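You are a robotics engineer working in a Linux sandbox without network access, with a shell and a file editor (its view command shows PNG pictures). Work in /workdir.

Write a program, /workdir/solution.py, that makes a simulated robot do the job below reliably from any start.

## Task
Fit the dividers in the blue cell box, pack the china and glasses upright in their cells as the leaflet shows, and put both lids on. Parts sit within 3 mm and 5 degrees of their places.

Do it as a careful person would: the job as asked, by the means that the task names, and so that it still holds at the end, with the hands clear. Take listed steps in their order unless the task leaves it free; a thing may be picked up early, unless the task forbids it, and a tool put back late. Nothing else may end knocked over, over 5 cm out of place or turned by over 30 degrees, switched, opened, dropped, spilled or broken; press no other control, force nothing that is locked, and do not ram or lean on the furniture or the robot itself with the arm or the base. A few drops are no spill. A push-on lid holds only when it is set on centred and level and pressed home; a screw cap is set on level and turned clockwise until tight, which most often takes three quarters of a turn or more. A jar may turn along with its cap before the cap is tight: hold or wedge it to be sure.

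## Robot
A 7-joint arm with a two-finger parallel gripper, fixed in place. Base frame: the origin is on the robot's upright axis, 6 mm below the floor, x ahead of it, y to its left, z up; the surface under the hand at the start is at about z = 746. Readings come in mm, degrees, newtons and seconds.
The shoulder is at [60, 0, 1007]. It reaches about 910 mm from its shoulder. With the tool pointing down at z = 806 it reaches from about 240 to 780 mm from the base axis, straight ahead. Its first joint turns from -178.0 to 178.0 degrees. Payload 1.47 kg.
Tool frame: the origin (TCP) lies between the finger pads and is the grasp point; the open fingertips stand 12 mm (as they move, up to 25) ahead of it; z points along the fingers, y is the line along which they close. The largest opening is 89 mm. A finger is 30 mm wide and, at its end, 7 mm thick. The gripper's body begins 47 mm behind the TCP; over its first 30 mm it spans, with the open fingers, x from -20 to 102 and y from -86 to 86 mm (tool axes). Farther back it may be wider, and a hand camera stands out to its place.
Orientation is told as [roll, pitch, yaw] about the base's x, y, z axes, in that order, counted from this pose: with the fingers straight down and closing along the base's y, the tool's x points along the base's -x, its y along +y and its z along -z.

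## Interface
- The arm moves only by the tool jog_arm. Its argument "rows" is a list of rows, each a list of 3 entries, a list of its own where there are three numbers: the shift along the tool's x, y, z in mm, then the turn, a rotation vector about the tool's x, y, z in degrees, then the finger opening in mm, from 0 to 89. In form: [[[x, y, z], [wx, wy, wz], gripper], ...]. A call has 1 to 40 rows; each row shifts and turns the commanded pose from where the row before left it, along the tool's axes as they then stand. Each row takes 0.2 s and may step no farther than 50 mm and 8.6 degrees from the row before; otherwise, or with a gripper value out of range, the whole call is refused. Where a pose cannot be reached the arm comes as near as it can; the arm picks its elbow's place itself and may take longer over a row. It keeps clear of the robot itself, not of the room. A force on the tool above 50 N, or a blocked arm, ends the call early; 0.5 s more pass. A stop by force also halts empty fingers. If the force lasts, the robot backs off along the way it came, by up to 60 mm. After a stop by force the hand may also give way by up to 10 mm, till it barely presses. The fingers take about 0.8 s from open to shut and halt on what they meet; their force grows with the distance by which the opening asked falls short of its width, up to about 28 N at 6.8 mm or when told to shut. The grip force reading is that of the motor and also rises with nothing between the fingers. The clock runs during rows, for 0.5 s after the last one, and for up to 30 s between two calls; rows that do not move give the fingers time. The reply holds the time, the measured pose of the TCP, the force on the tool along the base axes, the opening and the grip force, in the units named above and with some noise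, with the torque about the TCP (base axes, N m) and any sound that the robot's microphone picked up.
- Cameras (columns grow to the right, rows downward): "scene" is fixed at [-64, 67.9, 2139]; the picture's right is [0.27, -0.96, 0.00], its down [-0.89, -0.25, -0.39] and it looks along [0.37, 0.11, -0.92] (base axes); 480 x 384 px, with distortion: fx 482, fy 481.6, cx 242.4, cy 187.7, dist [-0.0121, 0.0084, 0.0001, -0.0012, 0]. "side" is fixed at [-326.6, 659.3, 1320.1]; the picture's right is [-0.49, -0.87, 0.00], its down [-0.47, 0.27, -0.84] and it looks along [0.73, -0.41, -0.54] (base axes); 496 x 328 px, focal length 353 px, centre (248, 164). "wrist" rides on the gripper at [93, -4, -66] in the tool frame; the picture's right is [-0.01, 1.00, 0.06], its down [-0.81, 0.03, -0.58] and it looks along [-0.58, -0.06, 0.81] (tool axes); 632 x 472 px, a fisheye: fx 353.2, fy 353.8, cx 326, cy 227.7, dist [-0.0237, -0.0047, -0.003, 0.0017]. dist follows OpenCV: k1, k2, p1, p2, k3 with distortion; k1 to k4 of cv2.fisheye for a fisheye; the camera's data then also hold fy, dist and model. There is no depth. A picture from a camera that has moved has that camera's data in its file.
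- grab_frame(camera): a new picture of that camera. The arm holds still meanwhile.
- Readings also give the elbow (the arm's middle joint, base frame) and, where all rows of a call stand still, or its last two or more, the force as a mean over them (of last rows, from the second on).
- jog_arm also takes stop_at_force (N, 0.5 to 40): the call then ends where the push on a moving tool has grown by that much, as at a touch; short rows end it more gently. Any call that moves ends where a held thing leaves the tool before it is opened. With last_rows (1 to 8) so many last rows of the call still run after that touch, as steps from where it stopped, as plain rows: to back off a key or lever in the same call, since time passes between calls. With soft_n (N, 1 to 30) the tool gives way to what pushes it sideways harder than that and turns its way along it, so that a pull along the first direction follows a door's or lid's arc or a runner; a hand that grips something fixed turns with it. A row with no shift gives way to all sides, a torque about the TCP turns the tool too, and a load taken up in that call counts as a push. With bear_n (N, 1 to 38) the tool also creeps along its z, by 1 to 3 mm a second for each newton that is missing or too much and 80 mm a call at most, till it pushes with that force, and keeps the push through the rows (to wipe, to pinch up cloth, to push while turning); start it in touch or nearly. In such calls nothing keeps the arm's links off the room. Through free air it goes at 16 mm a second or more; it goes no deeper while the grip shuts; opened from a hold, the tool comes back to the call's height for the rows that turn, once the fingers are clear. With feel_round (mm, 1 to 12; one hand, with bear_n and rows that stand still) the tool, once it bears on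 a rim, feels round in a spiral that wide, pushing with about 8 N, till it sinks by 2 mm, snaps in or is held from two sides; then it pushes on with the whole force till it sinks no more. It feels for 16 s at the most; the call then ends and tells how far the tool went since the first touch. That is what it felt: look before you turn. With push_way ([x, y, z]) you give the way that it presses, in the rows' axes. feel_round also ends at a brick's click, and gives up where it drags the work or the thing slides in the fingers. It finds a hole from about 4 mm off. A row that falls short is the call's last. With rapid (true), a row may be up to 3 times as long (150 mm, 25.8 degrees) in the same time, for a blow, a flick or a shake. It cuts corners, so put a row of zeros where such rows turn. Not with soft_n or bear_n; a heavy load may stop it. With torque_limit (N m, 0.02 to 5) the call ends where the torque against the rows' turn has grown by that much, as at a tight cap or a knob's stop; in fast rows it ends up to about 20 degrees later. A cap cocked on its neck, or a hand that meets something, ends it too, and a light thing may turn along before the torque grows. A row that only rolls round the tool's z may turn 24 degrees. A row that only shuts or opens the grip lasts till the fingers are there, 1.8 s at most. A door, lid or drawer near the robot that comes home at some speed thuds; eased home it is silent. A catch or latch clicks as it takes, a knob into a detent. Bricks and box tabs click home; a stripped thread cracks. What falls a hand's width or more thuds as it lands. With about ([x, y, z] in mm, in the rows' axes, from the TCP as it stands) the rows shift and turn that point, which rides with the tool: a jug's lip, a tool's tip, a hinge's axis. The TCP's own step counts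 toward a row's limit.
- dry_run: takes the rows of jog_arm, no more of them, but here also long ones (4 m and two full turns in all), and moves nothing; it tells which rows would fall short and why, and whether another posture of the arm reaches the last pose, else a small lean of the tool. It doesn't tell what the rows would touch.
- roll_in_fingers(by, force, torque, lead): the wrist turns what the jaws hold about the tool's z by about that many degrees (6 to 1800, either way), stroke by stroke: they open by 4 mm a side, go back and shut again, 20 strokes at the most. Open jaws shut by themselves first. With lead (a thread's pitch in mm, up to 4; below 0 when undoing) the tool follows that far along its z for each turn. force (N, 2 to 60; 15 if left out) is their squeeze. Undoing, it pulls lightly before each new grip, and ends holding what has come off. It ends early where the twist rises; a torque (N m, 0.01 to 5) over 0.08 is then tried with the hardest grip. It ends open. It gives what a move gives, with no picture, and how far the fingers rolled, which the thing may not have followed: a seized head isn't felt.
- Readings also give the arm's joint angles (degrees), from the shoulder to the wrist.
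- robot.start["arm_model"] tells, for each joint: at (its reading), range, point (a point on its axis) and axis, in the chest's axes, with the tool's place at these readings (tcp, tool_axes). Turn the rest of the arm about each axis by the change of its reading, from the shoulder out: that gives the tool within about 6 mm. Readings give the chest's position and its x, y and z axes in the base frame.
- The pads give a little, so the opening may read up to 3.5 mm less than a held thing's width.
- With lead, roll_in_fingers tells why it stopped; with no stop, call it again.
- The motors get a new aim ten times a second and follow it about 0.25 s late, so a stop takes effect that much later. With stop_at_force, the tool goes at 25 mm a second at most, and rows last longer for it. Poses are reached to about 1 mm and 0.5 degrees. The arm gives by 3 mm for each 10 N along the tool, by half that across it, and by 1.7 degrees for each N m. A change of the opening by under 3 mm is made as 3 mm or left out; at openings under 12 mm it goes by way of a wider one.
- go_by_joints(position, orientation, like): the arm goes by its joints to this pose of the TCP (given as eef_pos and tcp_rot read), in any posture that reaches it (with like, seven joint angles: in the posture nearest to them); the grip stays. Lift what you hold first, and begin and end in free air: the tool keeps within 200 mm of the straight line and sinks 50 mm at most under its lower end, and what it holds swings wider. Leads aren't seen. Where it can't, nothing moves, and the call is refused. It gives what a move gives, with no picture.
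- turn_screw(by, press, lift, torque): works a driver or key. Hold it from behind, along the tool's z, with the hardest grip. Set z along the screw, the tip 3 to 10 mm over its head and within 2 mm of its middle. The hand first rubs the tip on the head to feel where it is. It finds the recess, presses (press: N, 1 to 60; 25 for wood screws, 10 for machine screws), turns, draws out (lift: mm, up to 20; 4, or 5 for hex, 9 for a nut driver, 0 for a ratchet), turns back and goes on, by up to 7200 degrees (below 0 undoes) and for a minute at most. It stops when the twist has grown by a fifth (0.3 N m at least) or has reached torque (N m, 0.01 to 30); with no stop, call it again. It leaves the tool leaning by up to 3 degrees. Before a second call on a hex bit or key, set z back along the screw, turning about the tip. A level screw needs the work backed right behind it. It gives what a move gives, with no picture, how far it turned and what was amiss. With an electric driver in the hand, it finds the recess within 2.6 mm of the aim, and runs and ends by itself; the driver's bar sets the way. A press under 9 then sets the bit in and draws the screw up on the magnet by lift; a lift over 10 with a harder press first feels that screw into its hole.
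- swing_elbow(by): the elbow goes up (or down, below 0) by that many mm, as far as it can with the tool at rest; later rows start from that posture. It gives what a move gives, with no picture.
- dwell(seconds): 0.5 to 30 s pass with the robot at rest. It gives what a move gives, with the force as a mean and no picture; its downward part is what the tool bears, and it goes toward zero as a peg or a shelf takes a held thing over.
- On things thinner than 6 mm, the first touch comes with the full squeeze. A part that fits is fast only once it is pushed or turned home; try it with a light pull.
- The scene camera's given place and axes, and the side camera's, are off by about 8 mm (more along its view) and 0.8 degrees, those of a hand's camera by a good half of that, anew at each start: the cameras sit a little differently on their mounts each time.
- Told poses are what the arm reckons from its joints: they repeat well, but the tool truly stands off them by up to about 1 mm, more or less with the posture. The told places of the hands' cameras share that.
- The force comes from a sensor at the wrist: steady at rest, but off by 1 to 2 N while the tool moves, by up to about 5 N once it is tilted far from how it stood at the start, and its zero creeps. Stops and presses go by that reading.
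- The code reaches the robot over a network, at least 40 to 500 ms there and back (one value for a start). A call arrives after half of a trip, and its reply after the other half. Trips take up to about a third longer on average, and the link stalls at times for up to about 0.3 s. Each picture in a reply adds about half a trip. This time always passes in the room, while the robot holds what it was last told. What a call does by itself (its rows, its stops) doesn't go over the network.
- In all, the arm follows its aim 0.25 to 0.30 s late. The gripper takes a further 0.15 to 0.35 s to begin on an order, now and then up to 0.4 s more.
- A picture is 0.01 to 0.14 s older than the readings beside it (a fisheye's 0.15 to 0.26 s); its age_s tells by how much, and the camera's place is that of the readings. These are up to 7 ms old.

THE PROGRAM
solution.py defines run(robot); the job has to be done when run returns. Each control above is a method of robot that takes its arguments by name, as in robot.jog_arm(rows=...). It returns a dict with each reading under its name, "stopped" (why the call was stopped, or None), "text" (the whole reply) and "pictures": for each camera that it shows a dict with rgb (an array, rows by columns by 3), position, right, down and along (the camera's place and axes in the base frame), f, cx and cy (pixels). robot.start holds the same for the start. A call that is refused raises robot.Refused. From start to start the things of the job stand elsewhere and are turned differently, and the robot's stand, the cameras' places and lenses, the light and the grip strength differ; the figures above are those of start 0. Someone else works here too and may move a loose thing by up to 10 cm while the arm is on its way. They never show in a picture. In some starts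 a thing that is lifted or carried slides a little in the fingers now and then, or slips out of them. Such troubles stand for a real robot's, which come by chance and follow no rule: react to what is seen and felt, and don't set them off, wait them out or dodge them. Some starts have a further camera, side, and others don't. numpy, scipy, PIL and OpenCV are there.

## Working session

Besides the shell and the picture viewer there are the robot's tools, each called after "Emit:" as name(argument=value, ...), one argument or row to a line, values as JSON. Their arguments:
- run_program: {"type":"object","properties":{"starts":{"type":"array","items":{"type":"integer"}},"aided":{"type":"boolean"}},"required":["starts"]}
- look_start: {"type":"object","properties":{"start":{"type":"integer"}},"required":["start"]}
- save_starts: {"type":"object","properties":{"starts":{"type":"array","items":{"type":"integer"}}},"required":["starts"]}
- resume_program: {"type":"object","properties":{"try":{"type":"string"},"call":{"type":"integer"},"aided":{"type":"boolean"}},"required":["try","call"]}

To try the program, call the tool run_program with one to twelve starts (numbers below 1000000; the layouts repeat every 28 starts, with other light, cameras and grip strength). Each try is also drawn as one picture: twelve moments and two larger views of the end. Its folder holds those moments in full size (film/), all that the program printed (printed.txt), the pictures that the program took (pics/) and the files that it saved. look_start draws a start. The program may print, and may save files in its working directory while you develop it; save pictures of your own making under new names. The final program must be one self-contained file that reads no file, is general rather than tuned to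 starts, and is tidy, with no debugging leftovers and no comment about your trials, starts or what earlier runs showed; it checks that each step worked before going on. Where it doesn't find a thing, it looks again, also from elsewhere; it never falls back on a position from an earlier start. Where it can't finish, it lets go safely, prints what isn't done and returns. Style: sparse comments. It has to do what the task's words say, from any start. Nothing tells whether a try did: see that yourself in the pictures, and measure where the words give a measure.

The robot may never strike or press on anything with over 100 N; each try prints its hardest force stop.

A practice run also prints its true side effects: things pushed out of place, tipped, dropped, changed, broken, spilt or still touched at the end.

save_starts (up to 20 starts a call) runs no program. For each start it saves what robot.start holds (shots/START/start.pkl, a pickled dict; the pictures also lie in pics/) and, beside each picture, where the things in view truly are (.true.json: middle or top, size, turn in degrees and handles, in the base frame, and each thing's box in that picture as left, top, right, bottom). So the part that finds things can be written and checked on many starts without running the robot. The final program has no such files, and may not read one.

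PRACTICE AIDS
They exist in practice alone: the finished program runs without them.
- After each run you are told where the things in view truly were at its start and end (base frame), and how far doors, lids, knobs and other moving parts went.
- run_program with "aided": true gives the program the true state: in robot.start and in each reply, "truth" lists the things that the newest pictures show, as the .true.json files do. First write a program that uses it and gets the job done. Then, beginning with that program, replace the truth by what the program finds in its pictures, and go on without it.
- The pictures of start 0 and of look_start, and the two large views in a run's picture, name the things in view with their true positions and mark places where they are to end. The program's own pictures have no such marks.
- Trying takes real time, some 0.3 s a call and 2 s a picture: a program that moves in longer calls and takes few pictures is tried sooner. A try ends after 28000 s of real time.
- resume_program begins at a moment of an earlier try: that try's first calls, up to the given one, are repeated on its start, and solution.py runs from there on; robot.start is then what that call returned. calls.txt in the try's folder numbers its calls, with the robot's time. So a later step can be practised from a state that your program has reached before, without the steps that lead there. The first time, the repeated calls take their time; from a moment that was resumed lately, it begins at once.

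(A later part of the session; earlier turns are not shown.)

```bash
cd /workdir && cat parts/70_pack.py
```

```text
# ---------------------------------------------------------------- packing

PRESS = 16.0
DITHER = ((0, 0), (0, 0), (0, 1), (0, -1), (1, 0), (-1, 0), (0, 0), (1, 1), (-1, -1), (1, -1), (-1, 1))


class Packer(Bench):
    """hold is the held thing's pose in the tool frame; a seat is a pose in the box's frame."""

    def choose_grip(self, thing, seat):
        arm, shape = self.arm, thing.shape
        clouds, best = self.neighbours(thing, thing.pose.p), Grip(np.inf, None, 0)
        for grip in sorted(shape.grips(thing.pose, self.scale, bearing(thing.pose.p - arm.shoulder)),
                           key=lambda grip: grip.cost):
            if grip.cost < best.cost:
                grip.cost += self.crowding(grip.hand, grip.width + GAPE, clouds)
            if grip.cost < best.cost and arm.reaches(self.raised(grip.hand, self.cloud(thing)), grip.hand) and (
                    isinstance(shape, Turned) or not grip.square
                    or self.choose_seat(thing, grip.hand.inverse() @ thing.pose, seat)):
                best = grip
        return best

    def easiest(self, thing, hold, goals):
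        """Of these poses for a thing held in that way, the one that suits the arm best, or None."""
        clouds, options = self.neighbours(thing, goals[0].p), []
        for goal in goals:
            hand = goal @ hold.inverse()
            cost = self.crowding(hand, self.release_gap(thing), clouds) + abs(self.arm.polar(hand)[3] - 180) / 30
            options.append((cost, goal, hand))
        for cost, goal, hand in sorted(options, key=lambda option: option[0]):
            if cost < np.inf and self.arm.reaches(hand, self.raised(hand, goal(hull_of(thing.shape) * self.scale))):
                return goal
        return None

    def choose_seat(self, thing, hold, seat):
        goal = self.easiest(thing, hold, [self.box.pose @ seat.turned(angle) for angle in thing.shape.turns])
        return goal and self.box.pose.inverse() @ goal

    def release_gap(self, thing):
        return max(self.arm.gap + 7 if thing is self.held else thing.shape.width * self.scale + 5.5, 14)

    def sight(self, thing, view):
        found = self.refit(thing, [view])
        note("sight", thing.shape.name, found.pose.p, found.pose.p - thing.pose.p, found.pose.yaw - thing.pose.yaw, found.quality, found.seen)
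        if found.quality < 0.4:
            raise Gone
        thing.pose = found.pose

    def grasp(self, thing, hold, width):
        """Lowers the open hand round the thing and closes it."""
        arm = self.arm
        if not arm.move(thing.pose @ hold.inverse(), step=5, stop_at_force=5):
            raise Gone
        if not thing.packed:
            self.sight(thing, arm.look())
        arm.settle(thing.pose @ hold.inverse(), [UP * 20], step=5, stop_at_force=5)
        arm.close()
        if abs(arm.gap + 1.6 - width) > 4.5:
            arm.open(width + GAPE)
            raise Gone

    def pick(self, thing, grip):
        arm, hold = self.arm, grip.hand.inverse() @ thing.pose
        note("grip", thing.shape.name, grip.cost, arm.polar(grip.hand))
        self.sight(thing, self.look_from(grip.hand))
        arm.move(self.raised(thing.pose @ hold.inverse()), opening=grip.width + GAPE, rest=4)
        self.grasp(thing, hold, grip.width)
        thing.pose = self.refit(thing, [arm.look()]).pose
        self.held, self.hold = thing, arm.pose.inverse() @ thing.pose
        note("closed", arm.gap, grip.width, self.hold.p, hold.p, arm.force)
        arm.move(self.raised(arm.aim), step=5, stop_at_force=25)
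        self.check_hold(arm.look())

    def check_hold(self, view):
        """Measures how the held thing sits in the fingers. China counts as having slid only where that is plain."""
        arm, shape = self.arm, self.held.shape
        pose, pads = arm.pose @ self.hold, arm.pose.nudged([0, 0, tip_reach(arm.gap) - 8, 0, 0, 0])

        def measured(start, play):
            return fit([view], shape, start, self.scale, play, (10, 7, 4, 3, 2, 2), about=pads)

        found = measured(pose, shape.play)
        for slide in np.random.default_rng(0).normal(size=(40, 6)) * np.linspace(0.7, 3, 40)[:, None] * shape.play:
            if found.quality < 0.8 and not isinstance(shape, Divider):
                found = best_of([found, measured(found.pose.nudged_about(pads, slide), shape.play)])
        moved = norm(found.pose(hull_of(shape)) - pose(hull_of(shape))).max()
        note("hold", shape.name, (found.pose.p - pose.p) @ arm.pose.R, turn_of(found.pose.R @ pose.R.T) @ arm.pose.R, measured(pose, [1, 1, 0, 0, 0, 0]).quality, found.quality, arm.gap)
        if not isinstance(shape, Turned) or (
                moved > 2.8 and found.quality > measured(pose, [1, 1, 0, 0, 0, 0]).quality + 0.15):
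            if moved > 2.2: note("SLID", shape.name, (found.pose.p - pose.p) @ arm.pose.R, turn_of(found.pose.R @ pose.R.T) @ arm.pose.R, found.quality)
            self.hold = arm.pose.inverse() @ found.pose

    def check_box(self, view):
        found = self.refit(self.box, [view])
        note("box", self.box.pose.local(found.pose.p), found.pose.yaw - self.box.pose.yaw, found.quality, found.seen)
        if found.seen > 0.25 and found.quality > 0.6:
            self.shift_box(found.pose)
        return found.seen <= 0.25 or found.quality > 0.45

    def shift_box(self, pose):
        change = pose @ self.box.pose.inverse()
        for thing in self.things:
            if thing.packed:
                thing.pose = change @ thing.pose
        self.box.pose = pose

    def find_box_again(self):
        box = self.box
        note("WARN box lost")
        for across in (0, 90):
            views = [self.unhidden(self.look_at(box.pose(UP * 40), UP * 300 + heading(across) * offset), box)
                     for offset in (-100, 0, 100)]
            poses = rectangles(Plan(box.pose.p, 300, 4), views, (110, 83), 48, True)
            found = best_of(fit(views, box.shape, pose.turned(0 if abs(wrap(pose.yaw - box.pose.yaw)) < 90 else 180),
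                                self.scale, [20, 20, 0, 0, 0, 5], WIDE) for pose in [box.pose] + poses)
            if found.quality > 0.55:
                return self.shift_box(found.pose)
        raise Trouble("the box was lost from sight")

    def footprint(self):
        """The middle of the held thing's underside and, unless it is round, its corners, in the tool frame."""
        (low, high), = self.block(self.held.shape)
        return self.hold([np.zeros(3)] if isinstance(self.held.shape, Turned) else [low, at_height(high, 0)])

    def lower(self, goal, force, step=3.0):
        """Lowers the held thing onto the goal till it bears; gives how far over the goal it stopped."""
        arm, target = self.arm, goal @ self.hold.inverse()
        arm.move(Pose(at_height(arm.aim.p, target.p[2] - 5 - force / 3), arm.aim.R), step=step, stop_at_force=force)
        note("lowered", force, arm.pose.p - target.p, arm.force, bool(arm.stopped))
        return arm.pose.p[2] - target.p[2]

    def insert(self, seat):
        arm, shape = self.arm, self.held.shape
        lift = UP * (max(Box.height * self.scale - seat.p[2], 8) + 6)
        self.approach(seat)
        for x, y in DITHER:
            arm.move((self.box.pose @ seat @ self.hold.inverse()).shifted(lift), step=5, rest=1, stop_at_force=6)
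            view = arm.look()
            self.check_hold(view)
            if not self.check_box(view):
                self.approach(seat)
                continue
            goal = self.box.pose @ seat.nudged([x, y, 0, 0, 0, 0])
            target = goal @ self.hold.inverse()
            arm.settle(target.shifted(lift), self.footprint(), step=5, stop_at_force=6)
            if isinstance(shape, Turned):
                arm.settle(target.shifted(UP * 3), self.footprint(), step=4, stop_at_force=3)
            high = self.lower(goal, 3, 1) if isinstance(shape, Turned) else self.lower(goal, 6, 2)
            if high < 12 and (shape is POT_LID or not isinstance(shape, Turned)):
                high = self.lower(goal, 8 if shape is POT_LID else PRESS, 1)
            if abs(high) < (7 if isinstance(shape, Divider) else 4):
                return True
            note("WARN high", shape.name, high)
            arm.move(Pose(at_height(arm.aim.p, max(target.p[2] + lift[2], arm.aim.p[2] + 5)), arm.aim.R), step=4)
        return False

    def approach(self, seat):
        """Carries the held thing to high over its seat, and makes sure of the box."""
        for _ in range(3):
            view = self.look_from(self.box.pose @ seat @ self.hold.inverse())
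            self.check_hold(view)
            if self.check_box(view):
                return self.travel(self.box.pose @ seat @ self.hold.inverse())
            self.find_box_again()
        raise Trouble("the box was lost from sight")

    def let_go(self):
        arm, thing = self.arm, self.held
        thing.pose = arm.pose @ self.hold
        arm.open(self.release_gap(thing))
        self.held = None
        arm.move(arm.aim.shifted(UP * 25), step=6)
        arm.move(self.raised(arm.aim), step=20)

    def free_spots(self, thing):
        plan = self.whole_plan(5)
        free = self.open_table(plan) & plan.inside(self.corners) & ~plan.inside(self.rack)
        room = cv2.distanceTransform(free.astype(np.uint8), cv2.DIST_L2, 5) * plan.cell
        room -= np.hypot(*thing.shape.half) * self.scale
        radius = norm((plan.points - self.arm.shoulder)[..., :2])
        score = np.minimum(room, 60) - np.maximum(abs(radius - 570) - 70, 0) - norm(plan.points - thing.pose.p) / 50
        return [plan.points[at] for at in peaks((score + 150) * (room > 8), 9, 8)]

    def set_down(self):
        """Stands the held piece in the open; failing that, lays it with its foot pointing away from the robot."""
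        thing, spots = self.held, self.free_spots(self.held)
        choices = [[Pose(spot, yawed(angle)) for angle in range(0, 360, 15)] for spot in spots]
        if thing.pose.tilt > 45:
            lay = Pose(at_height(self.middle(thing), self.level), yawed(bearing(thing.pose.R[:, 2]))).inverse() @ thing.pose
            choices += [[Pose(spot, yawed(bearing(self.arm.shoulder - spot) + angle)) @ lay for angle in (-50, 0, 50)]
                        for spot in spots]
        goal = next(filter(None, (self.easiest(thing, self.hold, goals) for goals in choices)), None)
        if goal is None:
            raise Trouble(f"there is no room to set the {thing.shape.name} down")
        self.put(goal)

    def put(self, goal):
        thing = self.held
        self.check_hold(self.look_from(goal @ self.hold.inverse()))
        self.travel(goal @ self.hold.inverse())
        self.arm.move((goal @ self.hold.inverse()).shifted(UP * 6), step=5, stop_at_force=5)
        self.lower(goal, 3, 1)
        self.let_go()
        thing.pose = goal

    def inspect(self, thing, seat):
        """Looks at a thing that was let go in its seat; gives how far off it is."""
        shape, goal = thing.shape, self.box.pose @ seat
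        top = goal(UP * shape.height * self.scale)
        if isinstance(shape, Turned):
            views, give = [self.look_at(top, UP * 175)], [4, 4, 4, 0, 0, 0]
        elif isinstance(shape, Divider):
            views, give = [self.look_at(top, goal.R @ [0, y, 240]) for y in (-90, 90)], [1, 1, 3, 0, 2, 0.5]
        else:
            views, give = [self.look_at(top, goal.R @ [x, -150, 260]) for x in (-150, 150)], [3, 3, 3, 2, 2, 2]
        self.check_box(views[-1].without([self.cloud(thing)] * (shape is LID)))
        goal = self.box.pose @ seat
        outline = Crown(shape) if isinstance(shape, Turned) else shape
        found = best_of(fit(views, outline, goal.shifted(shift), self.scale, give, (8, 6, 4, 3, 2, 2))
                        for shift in AROUND + [(0, 0, 6)])
        note("placed", shape.name, self.box.pose.R.T @ (found.pose.p - goal.p), (found.pose.p - goal.p) @ (goal @ self.hold.inverse()).R, turn_of(goal.R.T @ found.pose.R), found.quality)
        if found.quality < 0.35:
            raise Gone
        if isinstance(shape, Turned):
            thing.pose = Pose(at_height(found.pose.p, goal.p[2]), goal.R)
            return apart(thing.pose.p, goal.p)
        thing.pose = found.pose
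        return (self.cloud(thing) - goal(hull_of(shape) * self.scale))[:, 2].max()

    def correct(self, thing, seat):
        """Takes a packed thing again where it is, and eases it to its place."""
        arm, goal = self.arm, self.box.pose @ seat
        note("WARN correct", thing.shape.name, goal.local(thing.pose.p))
        self.travel(thing.pose @ self.hold.inverse(), self.release_gap(thing))
        self.grasp(thing, self.hold, thing.shape.width * self.scale)
        self.held = thing
        if isinstance(thing.shape, Turned):
            arm.settle((goal @ self.hold.inverse()).shifted(UP * 2), self.footprint(), step=2, stop_at_force=8)
        self.lower(goal, 3 if isinstance(thing.shape, Turned) else PRESS, 1)
        self.let_go()

    def place(self, thing, seat):
        if not self.insert(seat):
            raise Trouble(f"the {thing.shape.name} does not go into its place")
        self.let_go()
        thing.packed, self.box.shape = True, Box(open_grooves=False)
        for allowed in (1.8, 2.0, 2.2):
            if self.inspect(thing, seat) < allowed:
                return
            try:
                self.correct(thing, seat)
            except Gone:
                note("WARN correct failed")
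                self.held = None
        if self.inspect(thing, seat) > 3:
            print(f"The {thing.shape.name} may be more than 3 mm off its place.")

    def pack(self, shape, seat):
        for _ in range(10):
            self.search(self.box.pose.p, lambda: any(thing.shape is shape for thing in self.loose()))
            options = [(self.choose_grip(thing, seat), thing) for thing in self.loose() if thing.shape is shape]
            if not options:
                raise Trouble(f"no {shape.name} was found")
            grip, thing = min(options, key=lambda option: option[0].cost)
            if grip.hand is None:
                raise Trouble(f"the {shape.name} cannot be gripped where it is")
            try:
                self.pick(thing, grip)
                turned_seat = grip.square and self.choose_seat(thing, self.hold, seat)
                if turned_seat:
                    return self.place(thing, turned_seat)
                note("REGRASP", shape.name)
                self.set_down()
            except Gone:
                note("GONE", shape.name, self.arm.pose.p)
                self.look_for(thing)
        raise Trouble(f"the {shape.name} was lost too often")

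    def look_for(self, thing):
        place = self.cloud(thing).mean(0)
        self.things.remove(thing)
        self.held, lacking = None, self.missing().count(thing.shape)
        self.search(place, lambda: self.missing().count(thing.shape) < lacking, thing.pose.yaw + 90)

    def work(self):
        self.survey()
        while self.todo:
            shape, seat = self.todo[0]
            self.pack(shape, Pose(seat.p * self.scale, seat.R))
            self.todo.pop(0)

    def withdraw(self):
        arm = self.arm
        if self.held:
            self.put(self.held.pose)
        azimuth = arm.polar(arm.aim)[1]
        self.travel(Pose(at_height(arm.shoulder + 420 * heading(azimuth), self.level + 320), hand_axes(azimuth + 180)))


def run(robot):
    packer = Packer(robot)
    for stage in (packer.work, packer.withdraw):
        try:
            stage()
        except (Trouble, Gone, robot.Refused) as trouble:
            print(f"Stopped: {trouble}")
    if packer.todo:
        print("Not packed:", ", ".join(shape.name for shape, _ in packer.todo))
```

```bash
cd /workdir && cat parts/60_job.py
```

```text
# ---------------------------------------------------------------- the bench

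def seat_at(column, row, yaw=0.0, z=Box.floor):
    return Pose(np.array([column * PITCH, row * PITCH, z]), yawed(yaw))


STEPS = ([(LONG, seat_at(0, row)) for row in (0.5, -0.5)]
         + [(SHORT, seat_at(column, 0, 90)) for column in (0, -1, 1)]
         + [(GLASS, seat_at(column, 1)) for column in COLUMNS]
         + [(EGG_CUP, seat_at(column, 0)) for column in COLUMNS]
         + [(shape, seat_at(column, -1)) for shape, column in zip((SALT, PEPPER, VASE, POT), COLUMNS)]
         + [(POT_LID, seat_at(COLUMNS[-1], -1, z=Box.floor + POT_LID_SEAT)), (LID, seat_at(0, 0, z=Box.shoulder))])


@dataclass(eq=False)
class Thing:
    shape: object
    pose: Pose
    packed: bool = False


class Bench:
    """What is known of the table and the things on it, and the means to look at them."""

    def __init__(self, robot):
        self.robot, self.arm = robot, Arm(robot)
        self.level, self.scale, self.azimuth = ROUGH_TABLE, 1.0, 0.0
        self.todo, self.things = list(STEPS), []
        self.corners = self.leaflet = self.rack = self.fixtures = np.zeros((0, 3))
        self.box = self.held = self.hold = self.white = None

    def loose(self):
        return [thing for thing in self.things if thing is not self.box and not thing.packed]

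    def missing(self, kind=object):
        shapes = [shape for shape, _ in self.todo]
        for thing in self.loose():
            shapes.remove(thing.shape)
        return [shape for shape in shapes if isinstance(shape, kind)]

    def middle(self, thing):
        return thing.pose(UP * thing.shape.height * self.scale / 2)

    def block(self, shape):
        half = np.array([*shape.half, 0]) * self.scale
        return [(-half, half + UP * shape.height * self.scale)]

    def cloud(self, thing):
        pose = self.arm.pose @ self.hold if thing is self.held else thing.pose
        return pose(hull_of(thing.shape) * self.scale)

    def neighbours(self, thing, point):
        clouds = [self.fixtures] + [self.cloud(other) for other in self.things if other is not thing]
        clouds = [cloud[norm(cloud[:, :2] - point[:2]) < 240] for cloud in clouds]
        return [cloud for cloud in clouds if len(cloud)]

    def crowding(self, hand, gap, clouds):
        """Grows as the hand comes near to the table or the clouds; infinite where it would touch."""
        blocks = hand_blocks(gap)
        rooms = np.r_[lowest(hand, gap) - self.level, [distance_to(blocks, hand.local(cloud)) for cloud in clouds]]
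        return np.inf if rooms.min() < 1.5 else np.sum(np.maximum(12 - rooms, 0) ** 4) / 150

    def raised(self, hand, load=None):
        """The hand's pose lifted till it, and its load of points, pass over everything on the table."""
        if load is None and self.held:
            load = (hand @ self.hold)(hull_of(self.held.shape) * self.scale)
        bottom = min(lowest(hand, 0), lowest(hand, 89), np.inf if load is None else load[:, 2].min())
        return hand.shifted(UP * max(0.0, self.level + LID.bar_top * self.scale + 20 - bottom))

    def passes(self, hand):
        if self.held and distance_to(self.block(self.held.shape), (hand @ self.hold).local(self.fixtures)) < 20:
            return False
        return distance_to(hand_blocks(89), hand.local(self.fixtures[norm(self.fixtures - hand.p) < 300])) > 20

    def route(self, start, end):
        """A swing from start to end, drawn in toward the shoulder till it is clear and within reach."""
        arm = self.arm
        for radius in (900, 620, 540, 460):
            inner = [pose.shifted(heading(arm.polar(pose)[1]) * min(0, radius - arm.polar(pose)[0]))
                     for pose in (start, end)]
            path = [self.raised(pose) for pose in arm.swing(*inner)]
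            if all(self.passes(pose) for pose in path) and arm.reaches(*path[::2]):
                break
        return [inner[0], *path, end]

    def straighten(self):
        """Brings the elbow up and unwinds the wrist, high over the table."""
        arm = self.arm
        azimuth = arm.polar(arm.aim)[1]
        note("straighten", arm.joints)
        for radius, twist in ((470, 180), (430, 250), (430, 110)):
            pose = Pose(at_height(arm.shoulder + radius * heading(azimuth), self.level + 330), hand_axes(azimuth + twist))
            arm.move(*arm.swing(arm.aim, pose))
            if arm.unfold(pose):
                return

    def travel(self, goal, opening=None):
        arm = self.arm
        for attempt in range(3):
            start = self.raised(arm.aim)
            if start.p[2] > arm.aim.p[2] + 1:
                arm.move(start, step=20)
            if attempt == 2 or arm.askew and (attempt or not self.held):
                self.straighten()
            if arm.move(*self.route(arm.aim, self.raised(goal)), opening=opening) and arm.move(self.raised(goal)):
                return
            note("WARN travel", arm.stopped)
        raise Trouble("the arm does not get to its place")

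    def look_from(self, pose):
        self.travel(pose, None if self.held else 89)
        return self.arm.look()

    def look_at(self, target, offset):
        return self.look_from(self.arm.vantage(target + offset, target))

    def unhidden(self, view, thing):
        """The view without the held thing and the china that may stand in front of this thing."""
        limit = min(apart(view.pose.p, thing.pose.p) - 5, 300) if isinstance(thing.shape, Turned) else 300
        return view.without(self.cloud(other) for other in self.things if other is not thing and (
            other is self.held or isinstance(other.shape, Turned) and apart(view.pose.p, other.pose.p) < limit))

    def refit(self, thing, views):
        """The thing as the views show it, allowing for a small shift along the table."""
        give = [1.5 if isinstance(thing.shape, Divider) else 4, 4, 0.3, 0, 0, 2]
        views, frame = [self.unhidden(view, thing) for view in views], Pose(self.middle(thing), yawed(thing.pose.yaw))
        fits = []
        for shift in AROUND:
            fits.append(fit(views, thing.shape, thing.pose.shifted(shift), self.scale, give, (6, 4, 3, 2, 2), about=frame))
            if fits[-1].quality > 0.7:
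                break
        return best_of(fits)

    def survey(self):
        arm = self.arm
        first, last = table_span(View(self.robot.start["pictures"]["scene"]), arm.shoulder)
        self.azimuth = (first + last) / 2
        arm.move(Pose(at_height(arm.pose.p, self.level + 350), arm.pose.R))
        views = []
        for radius, twist in ((570, 270), (520, 90), (620, 250)):
            poses = [arm.eye_on(at_height(arm.shoulder + radius * heading(azimuth), ROUGH_TABLE), twist, 21, 430)
                     for azimuth in np.linspace(last - 12, first + 12, 7)]
            if not views:
                arm.unfold(poses[0])
            views += [self.look_from(pose) for pose in poses if arm.reaches(pose)]
            if self.calibrate(self.spot_box(self.whole_plan(4), views), views):
                break
        else:
            raise Trouble("the box was not found")
        self.find_lid(self.whole_plan(4), views)
        self.map_table(views)
        self.adopt(self.china(standing_pieces, self.whole_plan(2), views))
        self.read_label()
        self.find_rack(views)
        note("missing", [shape.name for shape in self.missing()])
        self.search(self.box.pose.p, lambda: not self.missing())

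    def whole_plan(self, cell):
        centre = at_height(self.arm.shoulder + 650 * heading(self.azimuth), self.level)
        return Plan(centre, (480, 850), cell, self.azimuth)

    def spot_box(self, plan, views):
        picture, seen = mosaic(plan, views)
        warm = warmth(picture)
        return best_of(fit(nearest(views, pose.p, 3), Box(), pose, scale, [20, 20, 15, 0, 0, 5], WIDE, 0.03)
                       for pose in rectangles(plan, views, (110, 83), 48, seen & (warm > np.percentile(warm[seen], 10)))
                       for scale in (0.95, 1.0, 1.05, 1.1))

    def calibrate(self, rough, views):
        """Views all round the box give its pose and size, the table's height and the camera's true seat."""
        arm = self.arm
        poses = [arm.eye_on(rough.pose(UP * 40), *way) for way in
                 ((295, -10, 290), (250, 35, 290), (180, 0, 330), (180, 20, 250), (110, 35, 290), (65, -10, 290))]
        close = [self.look_from(pose) for pose in poses if arm.reaches(pose)]
        found = fit(close + nearest(views, rough.pose.p, 3), Box(), rough.pose, rough.scale, [10, 10, 10, 0, 0, 3],
                    (10, 7, 5, 3, 2, 2, 2), 0.05, arm.mount)
        note("box", found.pose.p, found.pose.yaw, found.scale, found.mount, rough.quality, found.quality)
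        if found.quality > 0.68:
            self.box = Thing(Box(), found.pose)
            self.things.append(self.box)
            self.scale, self.level, arm.mount = found.scale, found.pose.p[2], found.mount
            self.white = tint_at(close, found.pose(block_points((-95, -70, 4), (95, 70, 4), 10)))
        views += close
        for view in views:
            view.remount(arm.mount)
            view.mask_gripper()
        return self.box is not None

    def find_lid(self, plan, views):
        if self.missing(Lid):
            fits = [fit(nearest(views, pose.p, 3), LID, self.facing_robot(pose), self.scale, [20, 20, 0, 0, 0, 5], WIDE)
                    for pose in rectangles(plan, views, LID.half, LID.height * self.scale, self.open_table(plan))]
            self.adopt((found.quality ** 2, LID, found.pose) for found in fits)

    def facing_robot(self, pose):
        return pose if pose.local(self.arm.shoulder)[1] < 0 else pose.turned(180)

    def map_table(self, views):
        shoulder, known = self.arm.shoulder, [self.cloud(thing) for thing in self.things]
        self.corners, self.leaflet = table_and_leaflet(self.whole_plan(4), views, known, shoulder)
        sides = sorted(zip(self.corners, np.roll(self.corners, 1, 0)), key=lambda side: apart(sum(side) / 2, shoulder))
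        walls = [line(a, b, UP, step=25).points + 40 * unit((a + b) / 2 - self.corners.mean(0)) + UP * z
                 for a, b in sides[1:] for z in range(50, 400, 40)]
        self.fixtures = np.concatenate([self.leaflet] + walls)

    def on_table(self, point):
        return cv2.pointPolygonTest(self.corners[:, :2].astype(np.float32), point[:2].tolist(), False) > 0

    def open_table(self, plan):
        allowed = (plan.inside(self.corners, -15) | (len(self.corners) == 0)) & ~plan.inside(self.leaflet, -5)
        for thing in self.things:
            if thing is not self.held and not thing.packed:
                allowed &= ~plan.inside(self.cloud(thing), -5)
        return allowed

    def china(self, finder, plan, views):
        return finder(plan, views, self.missing(Turned), self.scale, self.white, self.open_table(plan))

    def adopt(self, guesses):
        """Takes the best guesses at the missing things for true, but no two in one place."""
        for score, shape, pose in sorted(guesses, key=lambda guess: -guess[0]):
            thing = Thing(shape, pose)
            if score > 0.5 and shape in self.missing() and all(
                    distance_to(self.block(other.shape), other.pose.local(self.middle(thing))) > 9
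                    for other in self.loose()):
                self.things.append(thing)
                note("found", shape.name, pose.p, pose.yaw, pose.tilt, score)

    def read_label(self):
        """Turns the box's frame so that the labelled side is its front."""
        box = self.box
        box.pose = self.facing_robot(box.pose)
        wall = block_points((-100, -Box.half[1], 7), (100, -Box.half[1], 19), 3)
        for sideways in (0, 0, 90, 90, -90, -90):
            view = self.look_at(box.pose([0, -60, 20]), box.pose.R @ [sideways, -180, 270])
            view = view.without(self.cloud(thing) for thing in self.things if thing is not box)
            points = box.pose(wall * self.scale)
            light, seen = sample(view.rgb, view.project(points))[:, 0], view.sees(points)
            middle, ends = light[seen & (abs(wall[:, 0]) < 45)], light[seen & (abs(wall[:, 0]) > 55)]
            note("label", len(middle), len(ends), np.median(middle), np.median(ends))
            if min(len(middle), len(ends)) > 20 and np.median(middle) > 1.5 * np.median(ends) + 5:
                return
            box.pose = box.pose.turned(180)
        raise Trouble("the box's label was not found")

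    def find_rack(self, views):
        plan = self.whole_plan(2)
        stripes = ndimage.gaussian_filter(edges_at(plan, views, 45 * self.scale) * self.open_table(plan), 20)
        for at in peaks(np.abs(stripes), 25, 3):
            self.examine(plan.points[at], plan.frame.yaw + np.degrees(np.angle(stripes[at])) / 2)
            racked = [thing.pose for thing in self.things
                      if isinstance(thing.shape, Divider) and thing.pose.p[2] > self.level + RACK_FLOOR / 2]
            if racked:
                self.rack = np.concatenate([pose(block_points((-75, -40, 0), (75, 40, 0), 40)) for pose in racked])
                return

    def examine(self, centre, across):
        """Looks closely at a part of the table and brings what is known of it up to date."""
        centre = at_height(centre, self.level)
        views = [self.look_at(centre + UP * 30, UP * 260 + heading(across) * offset) for offset in (-130, 0, 130)]
        for thing in self.loose():
            if apart(thing.pose.p, centre) < 200:
                found = self.refit(thing, views)
                if found.quality < 0.35 and found.seen > 0.5:
                    note("WARN forgot", thing.shape.name, found.quality)
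                    self.things.remove(thing)
        self.find_lid(Plan(centre, 300, 4), views)
        if self.missing(Turned):
            plan = Plan(centre, 220, 2)
            self.adopt([*self.china(standing_pieces, plan, views), *self.china(lying_pieces, plan, views)])
        if self.missing(Divider):
            plan = Plan(centre, 240, 1)
            self.adopt(standing_dividers(plan, views, self.scale, self.open_table(plan)))

    def search(self, place, done, across=0.0):
        """Examines the place from all sides, then the whole table, till done() holds."""
        spots = [self.arm.shoulder + radius * heading(self.azimuth + angle)
                 for radius in (470, 680) for angle in range(-60, 61, 20)]
        spots = sorted((spot for spot in spots if self.on_table(spot)), key=lambda spot: apart(spot, place))
        for centre, angle in [(place, 0), (place, 90), (place, 45)] + [(spot, 90) for spot in spots]:
            if not done():
                self.examine(centre, across + angle)
```

```bash
cd /workdir && cat parts/00_head.py parts/05_hand.py parts/10_view.py
```

```text
"""Packs the china box: dividers, glasses, egg cups, cruets, pot lid, box lid."""
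import copy
import functools
import itertools
from dataclasses import dataclass, replace

import cv2
import numpy as np
from scipy import ndimage
from scipy.spatial.transform import Rotation

UP = np.array([0.0, 0.0, 1.0])
HAND_DOWN = np.diag([-1.0, 1.0, -1.0])
ROUGH_TABLE = 742.0


# ---------------------------------------------------------------- geometry

def turn(vector):
    return Rotation.from_rotvec(np.array(vector, float), degrees=True).as_matrix()


def turn_of(matrix):
    return Rotation.from_matrix(matrix).as_rotvec(degrees=True)


def yawed(angle):
    c, s = np.cos(np.radians(angle)), np.sin(np.radians(angle))
    return np.array([[c, -s, 0.0], [s, c, 0.0], [0.0, 0.0, 1.0]])


def heading(angle):
    return yawed(angle)[:, 0]


def bearing(vector):
    return float(np.degrees(np.arctan2(vector[1], vector[0])))


def wrap(angle, period=360.0):
    return (angle + period / 2) % period - period / 2


def norm(vectors):
    return np.linalg.norm(vectors, axis=-1)


def unit(vectors):
    return vectors / (norm(vectors)[..., None] + 1e-12)


def at_height(point, z):
    return np.array([point[0], point[1], z], float)


def apart(a, b):
    return float(np.hypot(a[0] - b[0], a[1] - b[1]))


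def hand_axes(yaw, pitch=0.0):
    """The camera looks along yaw; a positive pitch swings the fingers toward its side."""
    return yawed(yaw) @ turn([0, pitch, 0]) @ HAND_DOWN


def hand_yaw(pose):
    return bearing(pose.R[:, 1]) - 90


@dataclass
class Pose:
    p: np.ndarray
    R: np.ndarray

    def __call__(self, points):
        return np.asarray(points, float) @ self.R.T + self.p

    def __matmul__(self, other):
        return Pose(self(other.p), self.R @ other.R)

    def local(self, points):
        return (np.asarray(points, float) - self.p) @ self.R

    def inverse(self):
        return Pose(-self.p @ self.R, self.R.T)

    def shifted(self, by):
        return Pose(self.p + by, self.R)

    def turned(self, angle):
        return Pose(self.p, self.R @ yawed(angle))

    def nudged(self, step):
        return self @ Pose(np.asarray(step[:3], float), turn(step[3:6]))

    def nudged_about(self, frame, step):
        return frame.nudged(step) @ frame.inverse() @ self

    @property
    def yaw(self):
        return bearing(self.R[:, 0])

    @property
    def tilt(self):
        return float(np.degrees(np.arccos(np.clip(self.R[2, 2], -1, 1))))


# ---------------------------------------------------------------- the hand

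GAPE = 13.0


@dataclass
class Grip:
    """A grip that is not square serves only to move a thing to where it can be taken squarely."""
    cost: float
    hand: Pose
    width: float
    square: bool = True


def block_points(low, high, step):
    axes = [np.linspace(a, b, int(np.ceil((b - a) / step)) + 1) for a, b in zip(low, high)]
    return np.stack(np.meshgrid(*axes), -1).reshape(-1, 3)


def tip_reach(gap):
    return float(np.sqrt(55.0 ** 2 - (gap / 2 - 9) ** 2) - 29.8)


def finger_blocks(gap):
    """The fingers as boxes in the tool frame: tip, shank and linkage on either side."""
    tip, inner = tip_reach(gap), gap / 2
    blocks = []
    for half_width, near, far, back, front in ((15, inner, inner + 7.2, tip - 17, tip),
                                               (15, inner, inner + 10, tip - 40, tip - 17),
                                               (19, inner, inner + 20, tip - 54, tip - 40),
                                               (19, inner, inner * 0.7 + 55, -90, tip - 54)):
        blocks.append((np.array([-half_width, near, back]), np.array([half_width, far, front])))
        blocks.append((np.array([-half_width, -far, back]), np.array([half_width, -near, front])))
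    return blocks


def hand_blocks(gap):
    return finger_blocks(gap) + [(np.array([-25, -50, -77]), np.array([108, 50, -45])),
                                 (np.array([-50, -55, -220]), np.array([120, 55, -77]))]


def distance_to(blocks, points):
    low, high = np.array(blocks).transpose(1, 0, 2)[:, :, None]
    return float(np.min(norm(points - np.clip(points, low, high)), initial=99.0))


def lowest(hand, gap):
    return min(hand(np.where(hand.R[2] > 0, low, high))[2] for low, high in hand_blocks(gap))


def kept_over(hand, gap, z):
    return hand.shifted(UP * max(0.0, z - lowest(hand, gap)))


def pinch(point, R, depth, width):
    """The hand's pose with that point between the pads, depth behind their tips."""
    return Pose(point + R[:, 2] * (depth - tip_reach(width)), R)


# ---------------------------------------------------------------- pictures

class View:
    """A picture with its camera. mount is the shared correction of the told camera pose."""

    def __init__(self, picture, mount=None, hand=None, gap=89.0):
        self.rgb = np.ascontiguousarray(picture["rgb"]).astype(np.float32)
        axes = np.array([picture[k] for k in ("right", "down", "along")], float).T
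        self.told = Pose(np.array(picture["position"], float), turn(turn_of(axes)))
        self.focal = np.array([picture["f"], picture.get("fy", picture["f"])], float)
        self.centre = np.array([picture["cx"], picture["cy"]], float)
        self.fisheye = picture.get("model") == "fisheye"
        self.dist = np.array(picture.get("dist", np.zeros(5)), float)
        self.hand, self.gap = hand, gap
        self.remount(np.zeros(6) if mount is None else mount)
        red, green, blue = np.moveaxis(cv2.GaussianBlur(self.rgb, (0, 0), 0.7), -1, 0)
        self.tones = np.dstack([(red + green + blue) / 3, 1.5 * (red - green),
                                1.2 * ((red + green) / 2 - blue)])
        self.clear = np.zeros(self.rgb.shape[:2], np.float32)
        if hand is not None:
            self.mask_gripper()

    def remount(self, mount):
        self.pose = self.told.nudged(mount)

    def mask_gripper(self):
        self.clear[2:-2, 2:-2] = 1
        black = (cv2.blur(self.rgb.max(axis=2), (3, 3)) < 9).astype(np.uint8)
        _, labels = cv2.connectedComponents(black)
        corners = [k for k in labels[[0, 0, -1, -1], [0, -1, 0, -1]] if k]
        self.clear[cv2.dilate(np.isin(labels, corners).astype(np.uint8), np.ones((13, 13))) > 0] = 0
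        for low, high in finger_blocks(self.gap) + [(np.array([-40, -60, -90]), np.array([30, 60, -45]))]:
            self.hide(self.hand(block_points(low - 1.5, high + 1.5, 12)))

    def hide(self, points):
        hull = cv2.convexHull(self.project(points).round().astype(np.int32))
        cv2.fillConvexPoly(self.clear, hull, 0.0)

    def without(self, clouds):
        view = copy.copy(self)
        view.clear = self.clear.copy()
        for cloud in clouds:
            view.hide(cloud)
        return view

    def project(self, points):
        x, y, z = np.moveaxis(self.pose.local(points), -1, 0)
        k = self.dist
        if self.fisheye:
            r = np.hypot(x, y) + 1e-9
            t = np.arctan2(r, z)
            t2 = t * t
            gain = t * (1 + t2 * (k[0] + t2 * (k[1] + t2 * (k[2] + t2 * k[3])))) / r
        else:
            z = np.maximum(z, 1.0)
            r2 = np.minimum((x * x + y * y) / (z * z), 2.0)
            gain = (1 + r2 * (k[0] + r2 * k[1])) / z
        return np.stack([x * gain, y * gain], -1) * self.focal + self.centre

    def sees(self, points):
        return sample(self.clear, self.project(points)) > 0.99


def sample(image, pixels):
    flat = np.asarray(pixels, np.float32).reshape(-1, 2)
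    padded = np.concatenate([flat, np.zeros((1024 - len(flat) % 1024, 2), np.float32)])
    values = cv2.remap(image, padded.reshape(-1, 1024, 2), None, cv2.INTER_LINEAR)
    return values.reshape(len(padded), -1)[:len(flat)].reshape(np.shape(pixels)[:-1] + image.shape[2:])


# ---------------------------------------------------------------- fitting outlines

STEP, FALLING, RISING, DARK_LINE = range(4)
WIDE = (11, 8, 6, 4, 3, 2)
AROUND = [(0, 0, 0), (3, 0, 0), (-3, 0, 0), (0, 3, 0), (0, -3, 0)]


@dataclass
class Edges:
    """Points on an outline, with the way along it, the way across it and the look expected."""
    points: np.ndarray
    along: np.ndarray
    across: np.ndarray
    look: np.ndarray

    def __getitem__(self, keep):
        return Edges(self.points[keep], self.along[keep], self.across[keep], self.look[keep])

    def __len__(self):
        return len(self.points)


def join(edges):
    return Edges(*[np.concatenate([getattr(e, name) for e in edges])
                   for name in ("points", "along", "across", "look")])


def line(a, b, across, look=STEP, step=4.0):
    a, b = np.array(a, float), np.array(b, float)
    n = max(2, int(norm(b - a) / step) + 1)
    return Edges(np.linspace(a, b, n), np.tile(unit(b - a), (n, 1)),
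                 np.tile(np.array(across, float), (n, 1)), np.full(n, look))


def circle(radius, z):
    angles = np.linspace(0, 2 * np.pi, int(radius * 3) + 8, endpoint=False)
    out = np.c_[np.cos(angles), np.sin(angles), 0 * angles]
    return Edges(out * radius + UP * z, np.cross(UP, out), out, np.full(len(out), STEP))


def trace(view, edges, pose, scale, reach):
    """Looks across each model point for its edge: pixels, normals, strengths, and which are in view."""
    points = pose(edges.points * scale)
    pixels = view.project(points)
    along = unit(view.project(points + edges.along @ pose.R.T) - pixels)
    normals = along[:, ::-1] * [1, -1]
    side = np.sum((view.project(points + edges.across @ pose.R.T) - pixels) * normals, -1)
    normals *= np.where(side < 0, -1, 1)[:, None]
    offsets = np.arange(-reach - 4, reach + 4.1, 0.5)
    grid = pixels[:, None] + offsets[:, None] * normals[:, None]
    profile = sum(sample(view.tones, grid + k * along[:, None]) for k in (-1.5, 0, 1.5)) / 3
    slope = profile[:, 10:-6] - profile[:, 6:-10]
    grey = profile[..., 0]
    valley = np.minimum(grey[:, 16:], grey[:, :-16]) - (grey[:, 6:-10] + grey[:, 8:-8] + grey[:, 10:-6]) / 3
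    size = norm(slope)
    response = np.choose(edges.look[:, None], [size, size * (slope[..., 0] < 0), size * (slope[..., 0] > 0),
                                               np.maximum(valley, 0)])
    clear = sample(view.clear, grid[:, 8:-8]) > 0.99
    response = response * clear / (grey.mean(1, keepdims=True) + 25)
    offsets = offsets[8:-8]
    peaks = np.zeros_like(response)
    inner = response[:, 1:-1]
    peaks[:, 1:-1] = inner * ((inner >= response[:, 2:]) & (inner >= response[:, :-2])
                              & clear[:, 2:] & clear[:, :-2])
    best = np.argmax(np.sqrt(peaks) * np.exp(-0.5 * (offsets / reach) ** 2), 1).clip(1, len(offsets) - 2)
    rows = np.arange(len(best))
    before, top, after = (response[rows, best + k] for k in (-1, 0, 1))
    shift = offsets[best] + np.clip(0.25 * (after - before) / (2 * top - before - after + 1e-9), -0.25, 0.25)
    strength = np.clip((peaks[rows, best] - 0.015) / 0.06, 0, 1)
    visible = clear[:, len(offsets) // 2]
    return pixels + shift[:, None] * normals, normals, strength * visible, visible


@dataclass
class Fit:
    pose: Pose
    scale: float
    mount: np.ndarray
    quality: float
    seen: float


def best_of(fits):
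    return max(fits, key=lambda found: found.quality)


def fit(views, shape, pose, scale, give, reaches=(8, 5, 3, 2, 2), stretch=0.0, mount=None, about=None):
    """Moves a shape onto its edges in the views.

    give holds how far each of the pose's six parts may go, in its own axes or in the frame about. With
    stretch the scale is fitted too, and with mount the camera's seat. quality is the share of the outline found.
    """
    sigma = np.r_[give, stretch, np.zeros(6) if mount is None else [5, 5, 8, 0.5, 0.5, 0.5]]
    free = np.flatnonzero(sigma)
    state = np.r_[np.zeros(7), np.zeros(6) if mount is None else mount]

    def placed(state):
        if mount is not None:
            for view in views:
                view.remount(state[7:])
        return pose.nudged_about(about, state) if about else pose.nudged(state), scale + state[6]

    def misses(state):
        at, size = placed(state)
        return np.concatenate([np.sum((view.project(at(edges.points * size)) - pixels) * normals, -1)
                               for view, edges, (pixels, normals, _, _) in zip(views, outlines, traces)])

    for reach in reaches:
        at, size = placed(state)
        outlines = [shape.edges(at.local(view.pose.p) / size) for view in views]
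        traces = [trace(view, edges, at, size, reach) for view, edges in zip(views, outlines)]
        strength = np.concatenate([t[2] for t in traces])
        miss = misses(state)
        slopes = np.array([(misses(state + 1e-3 * sigma * np.eye(13)[k]) - miss) * 1e3 for k in free]).T
        step = np.zeros(len(free))
        for width in np.array([0.6, 0.45, 0.35, 0.3, 0.25]) * reach:
            weighted = slopes.T * (strength / (1 + ((miss + slopes @ step) / width) ** 2) ** 2)
            step = -np.linalg.solve(weighted @ slopes + 2 * np.eye(len(free)),
                                    weighted @ miss + 2 * state[free] / sigma[free])
        state[free] += step * sigma[free]
    visible = np.concatenate([t[3] for t in traces])
    found = np.sum(strength * np.exp(-0.5 * misses(state) ** 2))
    return Fit(*placed(state), state[7:], float(found / max(visible.sum(), 20)), float(visible.mean()))
```

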